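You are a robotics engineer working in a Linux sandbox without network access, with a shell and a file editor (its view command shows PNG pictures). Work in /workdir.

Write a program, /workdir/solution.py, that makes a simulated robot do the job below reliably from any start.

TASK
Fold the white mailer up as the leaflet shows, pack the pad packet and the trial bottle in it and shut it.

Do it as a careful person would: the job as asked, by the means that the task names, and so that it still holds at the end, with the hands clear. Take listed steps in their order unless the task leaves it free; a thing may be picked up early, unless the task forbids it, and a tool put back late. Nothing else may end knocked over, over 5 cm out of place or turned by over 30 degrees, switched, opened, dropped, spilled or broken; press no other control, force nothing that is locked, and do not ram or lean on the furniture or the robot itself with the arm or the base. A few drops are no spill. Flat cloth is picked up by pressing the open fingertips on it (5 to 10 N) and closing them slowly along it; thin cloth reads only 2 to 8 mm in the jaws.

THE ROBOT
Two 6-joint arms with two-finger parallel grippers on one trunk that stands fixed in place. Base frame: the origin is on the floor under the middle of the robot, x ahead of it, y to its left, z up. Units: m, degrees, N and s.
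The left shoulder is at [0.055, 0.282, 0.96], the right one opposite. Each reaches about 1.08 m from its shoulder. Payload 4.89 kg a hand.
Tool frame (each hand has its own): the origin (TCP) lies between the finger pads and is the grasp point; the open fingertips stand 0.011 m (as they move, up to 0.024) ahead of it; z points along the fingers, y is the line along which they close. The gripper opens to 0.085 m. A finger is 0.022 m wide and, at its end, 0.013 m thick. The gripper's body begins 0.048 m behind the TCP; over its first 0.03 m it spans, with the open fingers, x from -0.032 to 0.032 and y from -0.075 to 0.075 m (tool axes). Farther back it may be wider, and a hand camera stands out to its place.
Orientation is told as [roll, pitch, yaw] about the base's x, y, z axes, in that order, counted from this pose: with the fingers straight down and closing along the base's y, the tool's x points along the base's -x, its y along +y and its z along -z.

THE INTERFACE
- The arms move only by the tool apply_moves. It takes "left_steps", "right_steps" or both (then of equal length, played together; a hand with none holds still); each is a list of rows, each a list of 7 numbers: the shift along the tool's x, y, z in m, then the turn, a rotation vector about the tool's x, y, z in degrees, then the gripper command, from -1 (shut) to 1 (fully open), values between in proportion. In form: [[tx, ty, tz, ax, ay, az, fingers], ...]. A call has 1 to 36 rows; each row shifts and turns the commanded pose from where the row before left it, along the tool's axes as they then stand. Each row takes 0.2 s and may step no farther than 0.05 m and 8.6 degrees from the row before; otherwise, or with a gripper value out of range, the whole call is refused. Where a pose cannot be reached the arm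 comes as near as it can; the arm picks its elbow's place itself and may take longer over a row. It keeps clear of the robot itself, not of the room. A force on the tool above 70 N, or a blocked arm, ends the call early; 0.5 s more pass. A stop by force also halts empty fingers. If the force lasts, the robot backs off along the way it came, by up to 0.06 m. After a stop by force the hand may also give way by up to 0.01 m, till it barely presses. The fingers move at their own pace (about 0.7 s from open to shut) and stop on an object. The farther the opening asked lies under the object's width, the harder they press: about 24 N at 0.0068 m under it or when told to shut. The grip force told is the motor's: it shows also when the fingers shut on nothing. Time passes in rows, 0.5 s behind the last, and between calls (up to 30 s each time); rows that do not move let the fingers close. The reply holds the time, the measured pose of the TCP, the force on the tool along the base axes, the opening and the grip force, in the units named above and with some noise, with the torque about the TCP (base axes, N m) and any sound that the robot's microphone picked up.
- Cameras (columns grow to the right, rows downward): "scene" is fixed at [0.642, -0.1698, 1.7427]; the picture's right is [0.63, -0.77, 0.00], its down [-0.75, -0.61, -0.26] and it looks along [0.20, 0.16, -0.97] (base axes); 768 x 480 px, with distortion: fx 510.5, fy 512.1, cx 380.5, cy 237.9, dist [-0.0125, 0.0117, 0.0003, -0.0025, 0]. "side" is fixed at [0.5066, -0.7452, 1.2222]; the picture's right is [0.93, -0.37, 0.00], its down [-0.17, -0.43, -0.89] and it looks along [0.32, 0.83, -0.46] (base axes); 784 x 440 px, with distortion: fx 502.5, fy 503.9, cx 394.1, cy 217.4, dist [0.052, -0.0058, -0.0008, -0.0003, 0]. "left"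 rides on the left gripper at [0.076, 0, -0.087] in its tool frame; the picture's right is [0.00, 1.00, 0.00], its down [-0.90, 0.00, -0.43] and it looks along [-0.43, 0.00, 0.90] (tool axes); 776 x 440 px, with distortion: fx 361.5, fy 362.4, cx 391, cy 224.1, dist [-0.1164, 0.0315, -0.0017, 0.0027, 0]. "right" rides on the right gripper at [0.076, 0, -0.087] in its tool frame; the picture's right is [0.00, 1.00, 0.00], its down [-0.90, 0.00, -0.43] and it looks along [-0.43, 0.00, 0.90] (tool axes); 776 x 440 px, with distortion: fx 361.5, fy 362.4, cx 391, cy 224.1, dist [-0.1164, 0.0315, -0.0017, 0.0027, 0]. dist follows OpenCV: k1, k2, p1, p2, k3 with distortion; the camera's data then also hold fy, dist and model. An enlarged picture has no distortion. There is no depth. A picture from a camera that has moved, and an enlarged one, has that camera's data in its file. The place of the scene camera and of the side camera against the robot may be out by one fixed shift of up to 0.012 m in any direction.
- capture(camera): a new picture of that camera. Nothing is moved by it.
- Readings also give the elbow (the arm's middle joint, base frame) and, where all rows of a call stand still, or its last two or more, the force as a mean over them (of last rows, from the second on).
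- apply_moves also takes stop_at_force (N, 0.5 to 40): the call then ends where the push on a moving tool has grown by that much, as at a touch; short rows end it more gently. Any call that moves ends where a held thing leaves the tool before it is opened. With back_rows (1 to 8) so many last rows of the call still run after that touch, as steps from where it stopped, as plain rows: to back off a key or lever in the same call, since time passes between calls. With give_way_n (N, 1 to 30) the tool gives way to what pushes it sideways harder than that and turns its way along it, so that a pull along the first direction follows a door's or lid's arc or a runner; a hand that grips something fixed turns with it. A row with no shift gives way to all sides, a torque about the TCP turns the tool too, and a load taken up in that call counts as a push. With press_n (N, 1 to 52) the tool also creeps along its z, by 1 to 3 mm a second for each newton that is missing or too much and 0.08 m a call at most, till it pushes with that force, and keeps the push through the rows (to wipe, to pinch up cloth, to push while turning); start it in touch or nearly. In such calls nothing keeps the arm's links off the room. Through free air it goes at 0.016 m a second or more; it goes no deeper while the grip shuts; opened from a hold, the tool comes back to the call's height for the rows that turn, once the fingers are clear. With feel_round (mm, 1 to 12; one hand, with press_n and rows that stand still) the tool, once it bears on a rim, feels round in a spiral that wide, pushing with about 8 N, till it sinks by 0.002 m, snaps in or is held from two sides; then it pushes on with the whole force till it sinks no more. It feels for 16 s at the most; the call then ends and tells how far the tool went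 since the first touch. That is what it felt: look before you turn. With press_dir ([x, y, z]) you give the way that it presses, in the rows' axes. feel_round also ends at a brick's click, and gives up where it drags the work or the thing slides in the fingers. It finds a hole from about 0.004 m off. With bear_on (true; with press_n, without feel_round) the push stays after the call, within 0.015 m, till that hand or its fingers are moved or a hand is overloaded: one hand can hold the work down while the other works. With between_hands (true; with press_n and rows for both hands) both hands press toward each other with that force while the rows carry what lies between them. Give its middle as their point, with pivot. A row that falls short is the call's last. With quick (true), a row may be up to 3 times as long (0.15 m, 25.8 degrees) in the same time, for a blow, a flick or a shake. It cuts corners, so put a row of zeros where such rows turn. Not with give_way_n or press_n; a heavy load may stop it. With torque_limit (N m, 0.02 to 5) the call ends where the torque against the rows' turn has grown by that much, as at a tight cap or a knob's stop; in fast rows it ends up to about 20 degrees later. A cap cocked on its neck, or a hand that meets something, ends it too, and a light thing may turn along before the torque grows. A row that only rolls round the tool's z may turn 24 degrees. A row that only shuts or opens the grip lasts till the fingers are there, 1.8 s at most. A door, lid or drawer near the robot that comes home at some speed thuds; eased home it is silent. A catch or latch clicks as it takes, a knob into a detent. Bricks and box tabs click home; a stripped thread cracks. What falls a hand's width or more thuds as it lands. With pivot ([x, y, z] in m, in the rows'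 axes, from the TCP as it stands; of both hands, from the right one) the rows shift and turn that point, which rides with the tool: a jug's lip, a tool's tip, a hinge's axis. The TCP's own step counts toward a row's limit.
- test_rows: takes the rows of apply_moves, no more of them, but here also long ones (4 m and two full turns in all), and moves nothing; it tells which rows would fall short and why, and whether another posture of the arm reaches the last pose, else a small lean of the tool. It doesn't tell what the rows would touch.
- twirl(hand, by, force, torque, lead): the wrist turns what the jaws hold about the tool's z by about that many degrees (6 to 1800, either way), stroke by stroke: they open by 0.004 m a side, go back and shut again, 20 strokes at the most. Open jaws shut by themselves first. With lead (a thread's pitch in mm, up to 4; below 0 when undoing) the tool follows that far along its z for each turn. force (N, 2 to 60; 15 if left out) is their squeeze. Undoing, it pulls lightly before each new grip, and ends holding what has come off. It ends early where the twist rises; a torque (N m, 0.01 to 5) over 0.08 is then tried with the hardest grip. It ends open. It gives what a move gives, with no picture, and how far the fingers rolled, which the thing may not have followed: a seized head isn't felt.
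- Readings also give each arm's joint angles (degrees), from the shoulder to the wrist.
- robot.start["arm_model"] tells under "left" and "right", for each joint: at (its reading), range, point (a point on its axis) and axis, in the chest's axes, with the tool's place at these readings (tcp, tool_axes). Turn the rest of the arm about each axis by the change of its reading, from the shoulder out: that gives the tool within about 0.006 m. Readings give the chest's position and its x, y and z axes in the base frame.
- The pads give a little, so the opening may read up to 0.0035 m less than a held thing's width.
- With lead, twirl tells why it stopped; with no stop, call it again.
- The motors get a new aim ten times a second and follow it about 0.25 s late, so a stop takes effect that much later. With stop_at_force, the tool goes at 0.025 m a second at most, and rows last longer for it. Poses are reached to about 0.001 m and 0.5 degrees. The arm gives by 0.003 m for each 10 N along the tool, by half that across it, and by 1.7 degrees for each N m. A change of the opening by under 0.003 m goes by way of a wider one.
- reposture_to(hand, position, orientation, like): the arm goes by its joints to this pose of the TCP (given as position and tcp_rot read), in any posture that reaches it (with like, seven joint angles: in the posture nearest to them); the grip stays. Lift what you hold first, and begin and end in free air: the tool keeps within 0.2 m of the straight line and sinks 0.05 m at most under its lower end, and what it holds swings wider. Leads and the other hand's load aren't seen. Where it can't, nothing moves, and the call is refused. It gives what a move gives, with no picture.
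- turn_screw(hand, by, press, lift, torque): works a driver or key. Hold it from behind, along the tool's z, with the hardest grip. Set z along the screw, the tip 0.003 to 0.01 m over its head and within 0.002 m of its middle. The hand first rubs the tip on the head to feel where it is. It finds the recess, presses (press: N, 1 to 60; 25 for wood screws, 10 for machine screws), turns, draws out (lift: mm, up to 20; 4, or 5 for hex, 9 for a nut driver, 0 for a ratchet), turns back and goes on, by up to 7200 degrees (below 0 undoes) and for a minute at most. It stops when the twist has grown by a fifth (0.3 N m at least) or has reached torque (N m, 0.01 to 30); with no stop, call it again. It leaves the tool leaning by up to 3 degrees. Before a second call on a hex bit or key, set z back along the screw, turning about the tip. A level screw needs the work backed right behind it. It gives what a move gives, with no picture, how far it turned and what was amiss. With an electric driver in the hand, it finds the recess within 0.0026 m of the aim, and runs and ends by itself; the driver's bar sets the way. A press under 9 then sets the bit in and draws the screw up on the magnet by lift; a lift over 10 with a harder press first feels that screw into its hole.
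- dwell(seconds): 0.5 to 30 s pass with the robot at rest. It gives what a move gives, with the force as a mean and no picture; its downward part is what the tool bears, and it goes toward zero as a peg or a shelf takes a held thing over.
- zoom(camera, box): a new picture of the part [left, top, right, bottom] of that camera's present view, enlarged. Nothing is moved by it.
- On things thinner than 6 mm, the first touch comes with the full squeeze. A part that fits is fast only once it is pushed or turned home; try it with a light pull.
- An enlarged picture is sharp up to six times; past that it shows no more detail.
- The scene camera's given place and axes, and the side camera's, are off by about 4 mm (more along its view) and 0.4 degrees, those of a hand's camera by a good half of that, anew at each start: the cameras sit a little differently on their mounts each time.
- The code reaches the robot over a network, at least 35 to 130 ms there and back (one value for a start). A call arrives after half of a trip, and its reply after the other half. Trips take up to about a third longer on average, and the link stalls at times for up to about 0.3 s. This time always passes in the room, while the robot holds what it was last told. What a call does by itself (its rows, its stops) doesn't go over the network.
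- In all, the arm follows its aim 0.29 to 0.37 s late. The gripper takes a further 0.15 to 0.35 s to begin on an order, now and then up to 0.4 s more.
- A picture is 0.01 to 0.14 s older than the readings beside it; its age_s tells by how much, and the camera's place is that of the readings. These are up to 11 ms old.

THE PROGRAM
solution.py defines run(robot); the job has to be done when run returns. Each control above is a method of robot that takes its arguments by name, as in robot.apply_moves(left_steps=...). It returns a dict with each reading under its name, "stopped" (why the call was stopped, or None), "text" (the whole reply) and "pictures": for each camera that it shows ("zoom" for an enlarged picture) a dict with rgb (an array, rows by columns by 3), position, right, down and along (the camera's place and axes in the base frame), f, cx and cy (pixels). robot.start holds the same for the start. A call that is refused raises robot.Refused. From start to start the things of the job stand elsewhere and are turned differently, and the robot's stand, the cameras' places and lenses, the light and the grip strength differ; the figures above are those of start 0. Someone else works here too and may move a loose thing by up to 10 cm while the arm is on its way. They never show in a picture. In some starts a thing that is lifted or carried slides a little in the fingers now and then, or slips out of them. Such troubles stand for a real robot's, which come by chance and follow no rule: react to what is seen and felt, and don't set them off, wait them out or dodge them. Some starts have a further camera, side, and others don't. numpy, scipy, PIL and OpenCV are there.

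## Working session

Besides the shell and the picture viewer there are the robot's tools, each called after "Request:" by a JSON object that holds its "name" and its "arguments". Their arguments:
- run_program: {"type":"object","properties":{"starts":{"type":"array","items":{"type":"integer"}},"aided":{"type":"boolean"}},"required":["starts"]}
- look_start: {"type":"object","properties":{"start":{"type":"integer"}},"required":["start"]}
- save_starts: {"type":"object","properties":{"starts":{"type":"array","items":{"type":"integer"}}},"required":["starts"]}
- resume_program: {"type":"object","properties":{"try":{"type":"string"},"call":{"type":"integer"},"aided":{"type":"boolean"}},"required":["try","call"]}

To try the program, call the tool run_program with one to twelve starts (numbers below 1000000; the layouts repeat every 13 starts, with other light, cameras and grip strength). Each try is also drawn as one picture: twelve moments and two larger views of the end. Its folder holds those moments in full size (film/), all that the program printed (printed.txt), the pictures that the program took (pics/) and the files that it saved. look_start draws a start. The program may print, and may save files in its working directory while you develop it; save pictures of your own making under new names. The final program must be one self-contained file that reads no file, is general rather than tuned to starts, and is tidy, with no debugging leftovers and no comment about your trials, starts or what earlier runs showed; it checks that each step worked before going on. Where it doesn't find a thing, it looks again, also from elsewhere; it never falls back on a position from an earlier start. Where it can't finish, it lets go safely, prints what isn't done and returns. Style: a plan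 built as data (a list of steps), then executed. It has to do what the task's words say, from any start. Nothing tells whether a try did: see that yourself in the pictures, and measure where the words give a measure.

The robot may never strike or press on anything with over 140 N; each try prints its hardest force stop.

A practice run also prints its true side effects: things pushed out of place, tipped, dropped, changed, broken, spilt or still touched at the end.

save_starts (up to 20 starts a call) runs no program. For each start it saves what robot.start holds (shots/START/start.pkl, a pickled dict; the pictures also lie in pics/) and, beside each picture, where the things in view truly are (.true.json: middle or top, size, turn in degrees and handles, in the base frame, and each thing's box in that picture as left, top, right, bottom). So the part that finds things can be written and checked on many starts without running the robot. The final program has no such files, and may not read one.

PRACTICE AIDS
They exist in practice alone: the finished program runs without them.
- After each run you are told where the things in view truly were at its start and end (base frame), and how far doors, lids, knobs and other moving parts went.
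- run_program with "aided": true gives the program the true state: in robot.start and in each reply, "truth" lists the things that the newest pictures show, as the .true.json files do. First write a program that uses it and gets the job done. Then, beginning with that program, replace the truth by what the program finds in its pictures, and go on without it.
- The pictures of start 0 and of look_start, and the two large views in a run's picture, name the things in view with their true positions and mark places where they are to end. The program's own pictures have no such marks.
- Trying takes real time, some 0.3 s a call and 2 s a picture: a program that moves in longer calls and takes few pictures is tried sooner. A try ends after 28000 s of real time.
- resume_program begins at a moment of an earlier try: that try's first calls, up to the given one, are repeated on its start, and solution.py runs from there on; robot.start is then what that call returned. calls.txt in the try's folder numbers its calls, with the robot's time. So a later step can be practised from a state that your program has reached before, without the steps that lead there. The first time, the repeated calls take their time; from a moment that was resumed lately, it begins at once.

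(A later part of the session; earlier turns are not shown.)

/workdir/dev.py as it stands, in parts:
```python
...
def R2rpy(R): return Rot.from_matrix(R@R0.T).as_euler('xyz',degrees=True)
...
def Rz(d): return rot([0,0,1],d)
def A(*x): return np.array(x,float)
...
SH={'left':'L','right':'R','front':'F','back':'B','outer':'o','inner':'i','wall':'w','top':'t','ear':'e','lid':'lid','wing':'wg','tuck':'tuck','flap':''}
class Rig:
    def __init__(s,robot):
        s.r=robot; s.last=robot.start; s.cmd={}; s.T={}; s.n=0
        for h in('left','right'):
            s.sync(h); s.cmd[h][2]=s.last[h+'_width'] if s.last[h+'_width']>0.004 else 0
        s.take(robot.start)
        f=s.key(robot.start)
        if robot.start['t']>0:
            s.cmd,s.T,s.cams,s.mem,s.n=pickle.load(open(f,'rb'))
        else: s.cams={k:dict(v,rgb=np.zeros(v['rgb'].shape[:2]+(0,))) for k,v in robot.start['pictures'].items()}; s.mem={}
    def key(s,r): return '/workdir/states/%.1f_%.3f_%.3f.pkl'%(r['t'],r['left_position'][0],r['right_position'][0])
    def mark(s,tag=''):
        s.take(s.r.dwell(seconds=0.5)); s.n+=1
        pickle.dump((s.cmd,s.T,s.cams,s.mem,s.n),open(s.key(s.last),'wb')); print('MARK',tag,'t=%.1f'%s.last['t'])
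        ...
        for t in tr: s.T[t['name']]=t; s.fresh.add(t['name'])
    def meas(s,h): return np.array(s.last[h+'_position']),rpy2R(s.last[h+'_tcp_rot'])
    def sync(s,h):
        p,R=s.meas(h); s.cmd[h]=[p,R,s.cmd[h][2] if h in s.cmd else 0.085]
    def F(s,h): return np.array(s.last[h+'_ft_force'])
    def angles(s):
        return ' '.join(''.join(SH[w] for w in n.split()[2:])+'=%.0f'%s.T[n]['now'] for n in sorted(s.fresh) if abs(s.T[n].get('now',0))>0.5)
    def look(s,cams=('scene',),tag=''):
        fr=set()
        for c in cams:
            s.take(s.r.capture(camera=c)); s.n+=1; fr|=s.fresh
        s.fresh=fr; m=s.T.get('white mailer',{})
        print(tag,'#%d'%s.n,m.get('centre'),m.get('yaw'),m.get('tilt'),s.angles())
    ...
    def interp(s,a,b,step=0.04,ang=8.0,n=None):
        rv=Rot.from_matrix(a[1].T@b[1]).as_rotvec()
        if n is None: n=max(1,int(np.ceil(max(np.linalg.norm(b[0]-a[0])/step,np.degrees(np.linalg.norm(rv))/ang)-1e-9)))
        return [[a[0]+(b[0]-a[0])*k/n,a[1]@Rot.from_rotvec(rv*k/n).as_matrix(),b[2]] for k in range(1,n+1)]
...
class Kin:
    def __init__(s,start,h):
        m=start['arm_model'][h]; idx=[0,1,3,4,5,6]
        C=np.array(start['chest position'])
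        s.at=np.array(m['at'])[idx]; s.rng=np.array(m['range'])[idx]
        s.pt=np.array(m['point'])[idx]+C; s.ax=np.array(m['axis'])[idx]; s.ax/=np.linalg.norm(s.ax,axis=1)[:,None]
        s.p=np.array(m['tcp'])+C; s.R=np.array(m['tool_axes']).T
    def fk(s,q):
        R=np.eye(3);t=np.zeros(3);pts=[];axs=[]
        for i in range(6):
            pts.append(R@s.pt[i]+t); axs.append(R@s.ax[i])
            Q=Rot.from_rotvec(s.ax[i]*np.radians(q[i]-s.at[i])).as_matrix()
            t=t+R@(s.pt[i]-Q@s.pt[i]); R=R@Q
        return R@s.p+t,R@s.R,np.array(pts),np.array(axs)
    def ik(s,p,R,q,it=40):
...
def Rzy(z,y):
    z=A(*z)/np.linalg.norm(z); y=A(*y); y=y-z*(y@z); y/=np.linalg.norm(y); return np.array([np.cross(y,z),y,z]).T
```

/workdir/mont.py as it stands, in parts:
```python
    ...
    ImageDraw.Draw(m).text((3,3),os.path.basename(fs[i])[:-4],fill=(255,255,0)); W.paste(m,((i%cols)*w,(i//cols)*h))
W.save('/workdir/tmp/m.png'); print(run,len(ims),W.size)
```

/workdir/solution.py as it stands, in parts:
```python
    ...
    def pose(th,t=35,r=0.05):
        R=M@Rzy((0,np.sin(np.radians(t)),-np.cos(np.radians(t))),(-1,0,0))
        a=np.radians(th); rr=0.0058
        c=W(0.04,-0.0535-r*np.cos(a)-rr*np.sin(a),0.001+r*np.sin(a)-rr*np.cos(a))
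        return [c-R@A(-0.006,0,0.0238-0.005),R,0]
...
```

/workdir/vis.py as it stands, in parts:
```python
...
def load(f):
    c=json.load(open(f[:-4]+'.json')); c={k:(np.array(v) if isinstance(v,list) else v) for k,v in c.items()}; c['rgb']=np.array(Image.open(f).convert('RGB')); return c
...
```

```bash
cd /workdir
cat > lsim.py <<'EOF'
"""Rough local model of the cell (own measurements), for planning only."""
import sys, pickle, numpy as np, mujoco, cv2
from scipy.spatial.transform import Rotation as Rot
from dev import *
T=0.0015
def arcp(cx,cy,r,a0,a1,n=5): return [(cx+r*np.cos(a),cy+r*np.sin(a)) for a in np.radians(np.linspace(a0,a1,n))]
def mir(p,su=1,sv=1): return [(su*a,sv*b) for a,b in p]
def rectp(a,b,c,d): return [(a,c),(b,c),(b,d),(a,d)]
EAR=[(83.4,55),(129,55),(132.6,59),(132.6,100),(108,113.7),(83.4,115.5)]
WING=[(77.5,120),(88,121.5),(98,126),(108,133),(121,147),(133.3,163),(133.3,197.5),(77.5,217)]
TUCK=[(-73.3,222.2),(73.3,222.2)]+arcp(51.3,258.5,22,0,90)+arcp(-51.3,258.5,22,90,180)
P={'base':(None,None,None,rectp(-85.5,85.5,-53.5,53.5),0),
 'front wall':('base',(0,-53.5),(-1,0),rectp(-83.4,83.4,-117.2,-53.5),167),
 'back wall':('base',(0,53.5),(1,0),rectp(-83.4,83.4,53.5,117.4),167),
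 'lid':('back wall',(0,117.4),(1,0),rectp(-77.5,77.5,117.4,222.2),155),
 'tuck flap':('lid',(0,222.2),(1,0),TUCK,147)}
for n,s in(('left',-1),('right',1)):
    P[n+' front ear']=('front wall',(s*83.4,-85),(0,-s),mir(EAR,s,-1),60)
    P[n+' back ear']=('back wall',(s*83.4,85),(0,-s),mir(EAR,s,1),60)
    P[n+' lid wing']=('lid',(s*77.5,170),(0,-s),mir(WING,s),97)
    P[n+' outer wall']=('base',(s*85.5,0),(0,-s),mir(rectp(85.5,149.9,-54.3,54.3),s),107)
    P[n+' wall top']=(n+' outer wall',(s*149.9,0),(0,-s),mir(rectp(149.9,154.8,-52,52),s),107)
    P[n+' inner wall']=(n+' wall top',(s*154.8,0),(0,-s),mir([(154.8,-51.5),(216.7,-48.2),(216.7,48.2),(154.8,51.5)],s),103)
def f(v): return ' '.join('%.6g'%x for x in np.ravel(v))
def build(edge):
    meshes=[]
    def mesh(n,V): meshes.append(f'<mesh name="{n}" vertex="{f(V)}"/>'); return n
    def body(n):
        par,piv,ax,poly,L=P[n]; poly=np.array(poly)/1000
        V=[(a,b,z) for a,b in poly for z in(-T/2,T/2)]
        area=cv2.contourArea(poly.astype(np.float32))
        g=f'<geom name="{n}" type="mesh" mesh="{mesh(n,V)}" mass="{area*0.4}" rgba="1 1 1 1" contype="1" conaffinity="7"/>'
        j='<freejoint name="box"/>' if par is None else f'<joint name="{n}" pos="{piv[0]/1000} {piv[1]/1000} 0" axis="{ax[0]} {ax[1]} 0" stiffness="{0.45*L/1000}" damping="{0.012*L/1000}" frictionloss="{0.03*L/1000}" armature="2e-6" range="-90 178" solreffriction="0.004 1" solimpfriction="0.999 0.9999 0.001"/>'
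        return f'<body name="{n}">{j}{g}'+''.join(body(c) for c in P if P[c][0]==n)+'</body>'
    pad=[(x,y,z) for x,z in arcp(.006,.0395,.005,0,90)+arcp(-.006,.0395,.005,90,180)+[(.011,.007),(-.011,.007)] for y in(-.0075,-.001)]
    mesh('pad',pad)
    mesh('palm',[(a*x,b*y,z) for x,y,z in((.02,.014,-.051),(.03,.043,-.086),(.03,.036,-.1)) for a in(-1,1) for b in(-1,1)])
    def hand(h):
        c=f'contype="{2 if h=="left" else 4}" conaffinity="{4 if h=="left" else 2}" rgba="{"0.3 0.3 0.8 1" if h=="left" else "0.8 0.3 0.3 1"}" mass="0.01"'
        s=f'<body name="{h}" gravcomp="1"><freejoint name="{h}"/><inertial pos="0 0 0" mass="2" diaginertia="0.02 0.02 0.02"/>'
        s+=f'<geom name="{h}:palm" type="mesh" mesh="palm" {c}/><geom name="{h}:body" type="cylinder" size="0.039 0.05" pos="0 0 -0.147" {c}/>'
        s+=f'<geom name="{h}:cam" type="box" size="0.013 0.015 0.014" pos="0.082 0 -0.1" euler="0 -25 0" {c}/><geom name="{h}:camarm" type="capsule" size="0.006" fromto="0.07 0 -0.107 0.036 0 -0.125" {c}/><geom name="{h}:ebox" type="box" size="0.012 0.015 0.022" pos="-0.044 0 -0.106" {c}/>'
        for k,e in(('a',0),('b',180)):
            s+=f'''<body euler="0 0 {e}" gravcomp="1"><geom name="{h}:coupler{k}" type="box" size="0.0135 0.007 0.03" pos="0 0.0665 -0.066" euler="-6 0 0" {c}/><geom name="{h}:driver{k}" type="box" size="0.006 0.02 0.009" pos="0 0.05 -0.087" {c}/>
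            <body pos="0 0.0132 -0.0775" gravcomp="1"><joint name="{h}{k}1" axis="1 0 0" armature="0.002" damping="0.1"/><geom name="{h}:link{k}" type="box" size="0.019 0.006 0.031" pos="0 0.0185 0.022" euler="-40.06 0 0" {c}/>
            <body pos="0 0.037 0.044" gravcomp="1"><joint name="{h}{k}2" axis="1 0 0" armature="0.002" damping="0.02"/>
            <geom name="{h}:pad{k}" type="mesh" mesh="pad" {c}/><geom name="{h}:back{k}" type="box" size="0.008 0.0033 0.02" pos="0 0.0022 0.0185" {c}/><geom name="{h}:knob{k}" type="capsule" size="0.0065" fromto="0 0.002 -0.002 0 0.0175 -0.0065" {c}/></body></body></body>'''
        return s+'</body>'
    eq=''.join(f'<joint joint1="{h}a1" joint2="{h}b1" solimp="0.999 0.9999 0.001"/>'+''.join(f'<joint joint1="{h}{k}2" joint2="{h}{k}1" polycoef="0 -1 0 0 0" solimp="0.999 0.9999 0.001"/>' for k in'ab') for h in('left','right'))
    ex=''.join(f'<exclude body1="{a}" body2="{b}"/>' for n in('left','right') for a,b in((n+' outer wall','front wall'),(n+' outer wall','back wall'),(n+' wall top','front wall'),(n+' wall top','back wall')))
    arms=''.join(f'<body name="{h}arm{i}" mocap="true"><geom name="{h}:arm{i}" type="capsule" size="{r} {l}" contype="0" conaffinity="0" rgba="0.5 0.7 0.8 1"/></body>' for h in('left','right') for i,(r,l) in enumerate(((.06,.2125),(.045,.196),(.048,.064),(.048,.05),(.046,.02))))
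    b=body('base'); hs=hand('left')+hand('right')
    items=''.join(f'<body name="{n}" pos="{edge+0.2} {y} 0.751"><freejoint name="{n}"/><geom name="{n}" type="box" size="{f(sz)}" mass="{m}" rgba="0.9 0.8 0.3 1" contype="1" conaffinity="7"/></body>' for n,y,sz,m in(('pad packet',.42,(.04,.0275,.0095),.015),('trial bottle',-.42,(.0475,.023,.01),.07)))
    return f'''<mujoco><option timestep="0.001" integrator="implicitfast" cone="elliptic" impratio="10"/><default><geom friction="0.6" solref="0.003 1" solimp="0.98 0.999 0.0005"/></default>
    <asset>{''.join(meshes)}</asset><worldbody><geom name="table" type="box" size="0.35 0.6 0.0125" pos="{edge+0.35} 0 0.7275" rgba="0.6 0.4 0.25 1" contype="1" conaffinity="7"/>
    <geom name="leaflet" type="box" size="0.002 0.22 0.16" pos="{edge+0.54} 0 0.885" euler="0 25 0" contype="0" conaffinity="0"/>
    {b}{items}{hs}{arms}</worldbody><equality>{eq}</equality><contact>{ex}</contact>
    <actuator>{''.join(f'<position joint="{h}a1" kp="40" forcerange="-2.7 2.7"/>' for h in('left','right'))}</actuator></mujoco>'''
def wq(w): return np.arctan2(.037,.044)-np.arcsin((0.037-(0.0854-w)/2)/0.05749)
class Refused(Exception): pass
class Sim:
    Refused=Refused; local=True
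    def __init__(s,edge=0.62,pose=(0.71,0,90),angles={}):
        s.edge=edge; s.m=m=mujoco.MjModel.from_xml_string(build(edge)); s.d=d=mujoco.MjData(m)
        st=pickle.load(open('/workdir/shots/0/start.pkl','rb')); s.kin={h:Kin(st,h) for h in('left','right')}; s.q={h:s.kin[h].at.copy() for h in s.kin}
        d.joint('box').qpos[:]=[pose[0],pose[1],0.74+T/2,np.cos(np.radians(pose[2]/2)),0,0,np.sin(np.radians(pose[2]/2))]
        s.J=[n for n in P if n!='base']; s.qa=np.array([m.joint(n).qposadr[0] for n in s.J])
        for n,a in angles.items():
            for j in s.J:
                if j.endswith(n): d.joint(j).qpos[0]=m.qpos_spring[m.joint(j).qposadr[0]]=np.radians(a)
        s.cmd={}; s.aim={}; s.w={}; s.wc={}; s.F={}; s.locked=set()
        for h in s.kin:
            p,R=s.kin[h].p.copy(),s.kin[h].R.copy(); s.cmd[h]=[p,R]; s.w[h]=s.wc[h]=0.085; s.F[h]=np.zeros(3)
            d.joint(h).qpos[:]=[*p,*Rot.from_matrix(R).as_quat(scalar_first=True)]; s.aim[h]=[p.copy(),d.joint(h).qpos[3:].copy()]
        mujoco.mj_forward(m,d); s.log={}; s.ims=[]; s.n=0; s.clear={}; s.quiet=False
        s.start=dict(s.reply(),arm_model=st['arm_model']); s.start['chest position']=st['chest position']
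    def state(s): return pickle.dumps({k:v for k,v in s.__dict__.items() if k not in('ims',)})
    def restore(s,b): s.__dict__.update(pickle.loads(b))
    def step(s,tg,dur,stop=None):
        m,d=s.m,s.d; n=int(round(dur/0.01)); a={h:(s.aim[h][0].copy(),s.aim[h][1].copy()) for h in tg}; v=np.zeros(3); F6=np.zeros(6)
        dv={}
        for h in tg:
            q=Rot.from_matrix(tg[h][1]).as_quat(scalar_first=True); w=np.zeros(3); mujoco.mju_subQuat(w,q,a[h][1]); dv[h]=w
        bid={h:m.body(h).id for h in s.kin}; js={h:d.joint(h) for h in s.kin}
        for k in range(1,n+1):
            for h in tg:
                q=a[h][1].copy(); mujoco.mju_quatIntegrate(q,dv[h],k/n); s.aim[h]=[a[h][0]+(tg[h][0]-a[h][0])*k/n,q]
            for i,h in enumerate(('left','right')):
                s.wc[h]+=np.clip(s.w[h]-s.wc[h],-0.0012,0.0012); d.ctrl[i]=wq(s.wc[h] if s.wc[h]>0.0005 else -0.006)
            for _ in range(2):
                for h in s.kin:
                    j=js[h]; mujoco.mju_subQuat(v,s.aim[h][1],j.qpos[3:]); R=d.xmat[bid[h]].reshape(3,3)
                    Fo=3400*(s.aim[h][0]-j.qpos[:3])-120*j.qvel[:3]; s.F[h]=0.9*s.F[h]-0.1*Fo
                    d.xfrc_applied[bid[h],:3]=Fo; d.xfrc_applied[bid[h],3:]=R@(34*v-1.2*j.qvel[3:])
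                mujoco.mj_step(m,d,5)
            th=d.qpos[s.qa]; r=m.qpos_spring[s.qa]; r=np.maximum(r,0.6*th-0.03); r=np.minimum(r,th+np.radians(22)); m.qpos_spring[s.qa]=r
            for sd in('left','right'):
                if sd not in s.locked and d.joint(sd+' outer wall').qpos[0]>1.45:
                    b=d.body(sd+' inner wall'); B=d.body('base'); sg=1 if sd=='right' else -1
                    tip=B.xmat.reshape(3,3).T@(b.xpos+b.xmat.reshape(3,3)@A(sg*0.2167,0,0)-B.xpos)
                    if abs(tip[0])>0.078 and tip[2]<0.006:
                        s.locked.add(sd); print('   (local: click %s)'%sd)
                        for j in('outer wall','wall top','inner wall'): m.joint(sd+' '+j).range[:]=[1.55,1.6]
            if k%5==0:
                for i,c in enumerate(d.contact):
                    n1,n2=sorted((m.geom(c.geom1).name,m.geom(c.geom2).name),key=lambda x:':' not in x)
                    if ':' in n1:
                        mujoco.mj_contactForce(m,d,i,F6)
                        if F6[0]>0.02: key=(n1[0].upper()+n1[n1.index(':'):],n2); s.log[key]=max(s.log.get(key,0),F6[0])
            if stop and any(np.linalg.norm(s.F[h]-stop[1][h])>stop[0] for h in tg): return True
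    def arms(s):
        m,d=s.m,s.d
        for h in s.kin:
            p,R,pt,ax=s.kin[h].fk(s.q[h]); off=pt[3]+ax[3]*((pt[2]-pt[3])@ax[3])
            segs=((pt[1]+ax[1]*((pt[2]-pt[1])@ax[1])*0,pt[2]+ax[1]*((pt[1]-pt[2])@ax[1])),(pt[2],pt[3]),(pt[3],pt[4]),(pt[4],p-0.242*R[:,2]),(p-0.262*R[:,2],p-0.222*R[:,2]))
            for i,(a,b) in enumerate(segs):
                k=m.body(f'{h}arm{i}').mocapid[0]; d.mocap_pos[k]=(a+b)/2; q=np.zeros(4); mujoco.mju_quatZ2Vec(q,b-a); d.mocap_quat[k]=q
        mujoco.mj_kinematics(m,d)
        ids=lambda h,ns:[m.geom(h+':'+n).id for n in ns]
        arm=lambda h:ids(h,['arm%d'%i for i in range(5)]); hand=lambda h:ids(h,['palm','body','cam','ebox','couplera','couplerb','pada','padb'])
        env=[m.geom(n).id for n in('table','leaflet','lid','tuck flap','left lid wing','right lid wing')]
        for tag,a,b in(('LR',arm('left')+hand('left'),arm('right')+hand('right')),('env',arm('left')+arm('right'),env)):
            for i in a:
                for j in b:
                    if np.linalg.norm(d.geom_xpos[i]-d.geom_xpos[j])-m.geom_rbound[i]-m.geom_rbound[j]>0.04: continue
                    x=mujoco.mj_geomDistance(m,d,i,j,0.04,None)
                    if x<s.clear.get(tag,(0.03,))[0] and x!=0: s.clear[tag]=(round(x,3),m.geom(i).name,m.geom(j).name)
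    def reply(s,stopped=None):
        d=s.d; r={'t':round(d.time,1),'stopped':stopped,'text':'','pictures':{}}
        for h in s.kin:
            R=d.body(h).xmat.reshape(3,3); r[h+'_position']=list(np.round(d.body(h).xpos,4)); r[h+'_tcp_rot']=list(np.round(R2rpy(R),2)); r[h+'_ft_force']=list(np.round(s.F[h],1))
            r[h+'_width']=round(0.0854-2*(0.037-0.05749*np.sin(np.arctan2(.037,.044)-d.joint(h+'a1').qpos[0])),4); r[h+'_joint angles']=list(np.insert(s.q[h],2,0))
        def thing(n,b):
            R=d.body(b).xmat.reshape(3,3); return dict(name=n,centre=[round(float(x),4) for x in d.body(b).xpos],yaw=round(float(np.degrees(np.arctan2(R[1,0],R[0,0]))),1),tilt=round(float(np.degrees(np.arccos(min(1,R[2,2]))))))
        r['truth']=[thing('white mailer','base'),thing('pad packet','pad packet'),thing('trial bottle','trial bottle')]+[dict(name='white mailer '+n,now=np.degrees(d.joint(n).qpos[0])) for n in s.J]
        return r
    def apply_moves(s,left_steps=None,right_steps=None,stop_at_force=None):
        S={h:r for h,r in(('left',left_steps),('right',right_steps)) if r}; stopped=None; stop=(stop_at_force,{h:s.F[h].copy() for h in S}) if stop_at_force else None
        for i in range(len(list(S.values())[0])):
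            dur=0.2
            for h in S:
                r=np.array(S[h][i]); assert np.linalg.norm(r[:3])<=0.05001 and np.linalg.norm(r[3:6])<=8.601,('row too long',i,r)
                p,R=s.cmd[h]; s.cmd[h]=[p+R@r[:3],R@Rot.from_rotvec(np.radians(r[3:6])).as_matrix()]; s.w[h]=(r[6]+1)/2*0.085
                q,e=s.kin[h].ik(*s.cmd[h],s.q[h]); dq=abs(q-s.q[h]).max(); s.q[h]=q
                if e>0.001: s.clear['UNREACH '+h]=(round(e,3),np.round(q))
                if dq>30: s.clear['JUMP '+h]=np.round(q)
                if stop: dur=max(dur,np.linalg.norm(r[:3])/0.025)
            if s.step({h:s.cmd[h] for h in S},dur,stop):
                stopped='force'
                for h in S: s.cmd[h]=[s.d.body(h).xpos.copy(),s.cmd[h][1]]; s.aim[h][0]=s.cmd[h][0].copy()
                break
            s.arms()
        s.step({},0.5); return s.reply(stopped)
    def report(s):
        L=' '.join('%s>%s %.1f;'%(a,''.join(SH.get(w,w) for w in b.split()),v) for (a,b),v in s.log.items()); print('     touched:',L,s.clear or ''); s.log={}; s.clear={}
    def dwell(s,seconds): s.step({},min(seconds,1)); return s.reply()
    def capture(s,camera): return s.reply()
    def zoom(s,camera,box): return s.reply()
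    def snap(s,tag='',az=-40,el=30,dist=0.55,at=None,W=400,H=300):
        m,d=s.m,s.d; s.arms(); B=d.body('base'); M=Rz(np.degrees(np.arctan2(B.xmat[3],B.xmat[0])))
        tg=B.xpos+M@A(*(at or(0,0,0.07))); a,e=np.radians([az,el]); back=M@A(np.cos(e)*np.cos(a),np.cos(e)*np.sin(a),np.sin(e))
        r=np.cross([0,0,1],back); r/=np.linalg.norm(r); up=np.cross(back,r)
        X,Y=np.meshgrid((np.arange(W)-W/2)/W*0.9,(np.arange(H)-H/2)/W*0.9); V=(X[...,None]*r-Y[...,None]*up-back).reshape(-1,3)
        gid=np.zeros(W*H,np.int32); ds=np.zeros(W*H); nr=np.zeros(W*H*3)
        mujoco.mj_multiRay(m,d,tg+back*dist,V.ravel(),None,1,-1,gid,ds,nr,W*H,3.0)
        sh=0.35+0.65*abs(nr.reshape(-1,3)@(0.6*back+0.7*up+0.38*r)); im=(m.geom_rgba[gid,:3]*sh[:,None]*255*(gid>=0)[:,None]).clip(0,255).reshape(H,W,3).astype(np.uint8)
        g=gid.reshape(H,W); im[1:][g[1:]!=g[:-1]]//=2; im[:,1:][g[:,1:]!=g[:,:-1]]//=2
        cv2.putText(im,tag,(3,12),0,0.45,(255,255,0),1); s.ims.append(im)
    def show(s,cols=4):
        if not s.ims: return
        ims=s.ims+[s.ims[0]*0]*(-len(s.ims)%cols); cv2.imwrite('/workdir/tmp/m.png',np.vstack([np.hstack(ims[i:i+cols]) for i in range(0,len(ims),cols)])[...,::-1])
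EOF
cat > t1.py <<'EOF'
from lsim import *
s=Sim(); t=time.time(); s.step({},1); print(time.time()-t); t=time.time(); s.snap(); print(time.time()-t)
k=s.kin['right']
for edge in(0.59,0.70):
  for az in(0,20,40,60):
    for el in(-10,-20,-30):
        q=k.at.copy(); R0_=k.R; a,e=np.radians([az,el]); z=A(np.cos(e)*np.cos(a),np.cos(e)*np.sin(a),-np.sin(e)); R=Rzy(z,np.cross([0,0,1],z)); p=A(edge-0.02,-0.04,0.73)-0.024*z
        g=Rig(s)
        for pp,RR,_ in g.interp([k.p,k.R,0],[p,R,0]): q,err=k.ik(pp,RR,q)
        print(edge,az,el,np.round(q),round(err,4),np.round(k.fk(q)[2][3],2))
s.show(1)
EOF
python3 t1.py
```

```text
0.2506392002105713
0.14562535285949707
0.59 0 -10 [ 40.  88.  88. 273. 129.  -8.] 0.0349 [ 0.41 -0.12  0.59]
0.59 0 -20 [ 39.  94.  78. 273. 126. -15.] 0.0914 [ 0.43 -0.12  0.54]
0.59 0 -30 [ 37. 100.  68. 273. 122. -21.] 0.1371 [ 0.46 -0.11  0.5 ]
0.59 20 -10 [ 28.  88.  98. 273.  98.  -1.] 0.0949 [ 0.39 -0.24  0.58]
0.59 20 -20 [ 28.  94.  89. 273.  97.  -3.] 0.1429 [ 0.41 -0.23  0.54]
0.59 20 -30 [ 27. 100.  79. 273.  96.  -4.] 0.1795 [ 0.44 -0.22  0.5 ]
0.59 40 -10 [ 13.  89. 101. 273.  64.   5.] 0.1193 [ 0.41 -0.33  0.58]
0.59 40 -20 [ 14.  95.  92. 273.  66.   9.] 0.1709 [ 0.43 -0.32  0.53]
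0.59 40 -30 [ 16. 100.  81. 273.  69.  13.] 0.2087 [ 0.45 -0.3   0.49]
0.59 60 -10 [  3.  88.  94. 273.  34.  15.] 0.1011 [ 0.47 -0.39  0.58]
0.59 60 -20 [  4.  94.  84. 273.  39.  27.] 0.1719 [ 0.49 -0.38  0.54]
0.59 60 -30 [  7. 100.  74. 273.  46.  34.] 0.2213 [ 0.52 -0.36  0.5 ]
0.7 0 -10 [ 32.  89.  76. 267. 121.  -6.] 0.0001 [ 0.5  -0.14  0.59]
0.7 0 -20 [ 31.  96.  65. 273. 119. -12.] 0.0048 [ 0.53 -0.13  0.55]
0.7 0 -30 [ 30. 103.  52. 273. 116. -16.] 0.0359 [ 0.56 -0.12  0.51]
0.7 20 -10 [ 21.  88.  85. 273.  91.  -0.] 0.001 [ 0.5  -0.24  0.59]
0.7 20 -20 [ 21.  94.  75. 273.  91.  -0.] 0.0411 [ 0.52 -0.23  0.54]
0.7 20 -30 [ 21. 101.  62. 273.  91.  -1.] 0.0691 [ 0.55 -0.22  0.51]
0.7 40 -10 [ 10.  88.  85. 273.  61.   6.] 0.0121 [ 0.52 -0.33  0.59]
0.7 40 -20 [ 11.  94.  75. 273.  63.  11.] 0.0571 [ 0.55 -0.32  0.54]
0.7 40 -30 [ 12. 100.  63. 273.  66.  15.] 0.0883 [ 0.58 -0.3   0.51]
0.7 60 -10 [  2.  89.  76. 273.  34.  15.] 0.0019 [ 0.59 -0.39  0.59]
0.7 60 -20 [  3.  95.  65. 273.  38.  27.] 0.0636 [ 0.62 -0.38  0.55]
0.7 60 -30 [  5. 102.  52. 273.  45.  35.] 0.1016 [ 0.64 -0.36  0.52]
```

```bash
cd /workdir && ls && cat dev.py
```

```text
__pycache__
dev.py
lsim.py
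mont.py
pics
runs
shots
solution.py
start0
states
t1.py
tmp
vis.py
import numpy as np, time, json, pickle
np.set_printoptions(suppress=True)
from scipy.spatial.transform import Rotation as Rot
R0=np.diag([-1.,1.,-1.])
def rpy2R(a): return Rot.from_euler('xyz',a,degrees=True).as_matrix()@R0
def R2rpy(R): return Rot.from_matrix(R@R0.T).as_euler('xyz',degrees=True)
def rot(axis,deg):
    a=np.array(axis,float); return Rot.from_rotvec(a/np.linalg.norm(a)*np.radians(deg)).as_matrix()
def Rz(d): return rot([0,0,1],d)
def A(*x): return np.array(x,float)
def G(w): return float(np.clip(w/0.085*2-1,-1,1))
def tipz(w):
    y=0.037-(0.0854-w)/2
    return 0.011+np.sqrt(0.0575**2-y*y)-0.044
SH={'left':'L','right':'R','front':'F','back':'B','outer':'o','inner':'i','wall':'w','top':'t','ear':'e','lid':'lid','wing':'wg','tuck':'tuck','flap':''}
class Rig:
    def __init__(s,robot):
        s.r=robot; s.last=robot.start; s.cmd={}; s.T={}; s.n=0
        for h in('left','right'):
            s.sync(h); s.cmd[h][2]=s.last[h+'_width'] if s.last[h+'_width']>0.004 else 0
        s.take(robot.start)
        f=s.key(robot.start)
        if robot.start['t']>0:
            s.cmd,s.T,s.cams,s.mem,s.n=pickle.load(open(f,'rb'))
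        else: s.cams={k:dict(v,rgb=np.zeros(v['rgb'].shape[:2]+(0,))) for k,v in robot.start['pictures'].items()}; s.mem={}
    def key(s,r): return '/workdir/states/%.1f_%.3f_%.3f.pkl'%(r['t'],r['left_position'][0],r['right_position'][0])
    def mark(s,tag=''):
        s.take(s.r.dwell(seconds=0.5)); s.n+=1
        pickle.dump((s.cmd,s.T,s.cams,s.mem,s.n),open(s.key(s.last),'wb')); print('MARK',tag,'t=%.1f'%s.last['t'])
    def take(s,r):
        s.last=r if 'left_position' in r else s.last
        s.fresh=set()
        tr=r.get('truth') or []
        if isinstance(tr,dict): tr=tr['things']
        for t in tr: s.T[t['name']]=t; s.fresh.add(t['name'])
    def meas(s,h): return np.array(s.last[h+'_position']),rpy2R(s.last[h+'_tcp_rot'])
    def sync(s,h):
        p,R=s.meas(h); s.cmd[h]=[p,R,s.cmd[h][2] if h in s.cmd else 0.085]
    def F(s,h): return np.array(s.last[h+'_ft_force'])
    def angles(s):
        return ' '.join(''.join(SH[w] for w in n.split()[2:])+'=%.0f'%s.T[n]['now'] for n in sorted(s.fresh) if abs(s.T[n].get('now',0))>0.5)
    def look(s,cams=('scene',),tag=''):
        fr=set()
        for c in cams:
            s.take(s.r.capture(camera=c)); s.n+=1; fr|=s.fresh
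        s.fresh=fr; m=s.T.get('white mailer',{})
        print(tag,'#%d'%s.n,m.get('centre'),m.get('yaw'),m.get('tilt'),s.angles())
    def frame(s):
        m=s.T['white mailer']; return A(m['centre'][0],m['centre'][1],0.74),Rz(m['yaw'])
    def interp(s,a,b,step=0.04,ang=8.0,n=None):
        rv=Rot.from_matrix(a[1].T@b[1]).as_rotvec()
        if n is None: n=max(1,int(np.ceil(max(np.linalg.norm(b[0]-a[0])/step,np.degrees(np.linalg.norm(rv))/ang)-1e-9)))
        return [[a[0]+(b[0]-a[0])*k/n,a[1]@Rot.from_rotvec(rv*k/n).as_matrix(),b[2]] for k in range(1,n+1)]
    def rows(s,h,path):
        out=[];p,R,_=s.cmd[h]
        for q,Q,w in path:
            out.append([*map(float,R.T@(q-p)),*map(float,np.degrees(Rot.from_matrix(R.T@Q).as_rotvec())),G(w)]); p,R=q,Q
        return out
    def play(s,left=None,right=None,**kw):
        P={h:list(p) for h,p in(('left',left),('right',right)) if p}
        n=max(len(p) for p in P.values())
        for p in P.values(): p+=[p[-1]]*(n-len(p))
        for i in range(0,n,36):
            r=s.r.apply_moves(**{h+'_steps':s.rows(h,p[i:i+36]) for h,p in P.items()},**kw); s.n+=1
            s.take(r)
            for h,p in P.items(): s.cmd[h]=list(p[i:i+36][-1])
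            short=[k+': '+str(r[k]) for k in r if 'reach' in k or 'short' in str(r[k])[:300] and k not in('text','truth')]
            if short:
                print('SHORT',s.n,short)
                for h in P: s.sync(h)
                break
            if r['stopped'] or 'press_n' in kw:
                for h in P: s.sync(h)
            known=("mean force",'position','tcp_rot','ft_force','ft_torque','width','grasp_force','joint angles','elbow','axes',"z of")
            for k in r:
                if k not in('t','text','stopped','truth','pictures') and not k.endswith(known) and not k.startswith('stopped'): print('  NOTE',s.n,k,':',r[k])
            if r['stopped']:
                if 'stop_at_force' not in kw: raise RuntimeError('STOP %d %s'%(s.n,r['stopped']))
                break
        return r
    def path(s,h,*way,step=0.04,ang=8.0):
        a=s.cmd[h];out=[]
        for w in way:
            b=[a[i] if i>=len(w) or w[i] is None else w[i] for i in range(3)]; b[0]=np.array(b[0],float)
            out+=s.interp(a,b,step,ang); a=b
        return out
    def go(s,h,*way,step=0.04,ang=8.0,**kw): return s.play(**{h:s.path(h,*way,step=step,ang=ang)},**kw)
    def st(s,h,tag=''):
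        p,R=s.meas(h); print(tag,h,'t',s.last['t'],'p',p,'err',np.round((p-s.cmd[h][0])*1000,1),'rot',s.last[h+'_tcp_rot'],'F',s.last[h+'_ft_force'],'w',s.last[h+'_width'])

class Kin:
    def __init__(s,start,h):
        m=start['arm_model'][h]; idx=[0,1,3,4,5,6]
        C=np.array(start['chest position'])
        s.at=np.array(m['at'])[idx]; s.rng=np.array(m['range'])[idx]
        s.pt=np.array(m['point'])[idx]+C; s.ax=np.array(m['axis'])[idx]; s.ax/=np.linalg.norm(s.ax,axis=1)[:,None]
        s.p=np.array(m['tcp'])+C; s.R=np.array(m['tool_axes']).T
    def fk(s,q):
        R=np.eye(3);t=np.zeros(3);pts=[];axs=[]
        for i in range(6):
            pts.append(R@s.pt[i]+t); axs.append(R@s.ax[i])
            Q=Rot.from_rotvec(s.ax[i]*np.radians(q[i]-s.at[i])).as_matrix()
            t=t+R@(s.pt[i]-Q@s.pt[i]); R=R@Q
        return R@s.p+t,R@s.R,np.array(pts),np.array(axs)
    def ik(s,p,R,q,it=40):
        q=np.array(q,float)
        for _ in range(it):
            P,Q,pts,axs=s.fk(q)
            e=np.r_[p-P,0.3*Rot.from_matrix(R@Q.T).as_rotvec()]
            if np.linalg.norm(e)<2e-4: break
            J=np.r_[np.cross(axs,P-pts).T,0.3*axs.T]
            d=np.degrees(J.T@np.linalg.solve(J@J.T+1e-4*np.eye(6),e))
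            q=np.clip(q+d*min(1,20/abs(d).max()),s.rng[:,0],s.rng[:,1])
        return q,np.linalg.norm(e)
def px(c,p):
    d=np.array(p)-c['position']; z=d@c['along']
    return c['cx']+c['f']*(d@c['right'])/z, c['cy']+c['f']*(d@c['down'])/z, c['f']/z
def zoom(g,cam,p,half=0.1,tag=''):
    c=g.r.start['pictures'][cam] if 'cams' not in g.__dict__ else g.cams[cam]
    x,y,k=px(c,p); half*=k; H,W=c['rgb'].shape[:2]
    r=g.r.zoom(camera=cam,box=[int(max(0,x-half*1.7)),int(max(0,y-half)),int(min(W,x+half*1.7)),int(min(H,y+half))]); g.take(r); g.n+=1
    m=g.T.get('white mailer',{})
    print(tag,'z#%d'%g.n,m.get('centre'),m.get('yaw'),m.get('tilt'),g.angles())
    return r
def Rzy(z,y):
    z=A(*z)/np.linalg.norm(z); y=A(*y); y=y-z*(y@z); y/=np.linalg.norm(y); return np.array([np.cross(y,z),y,z]).T
```

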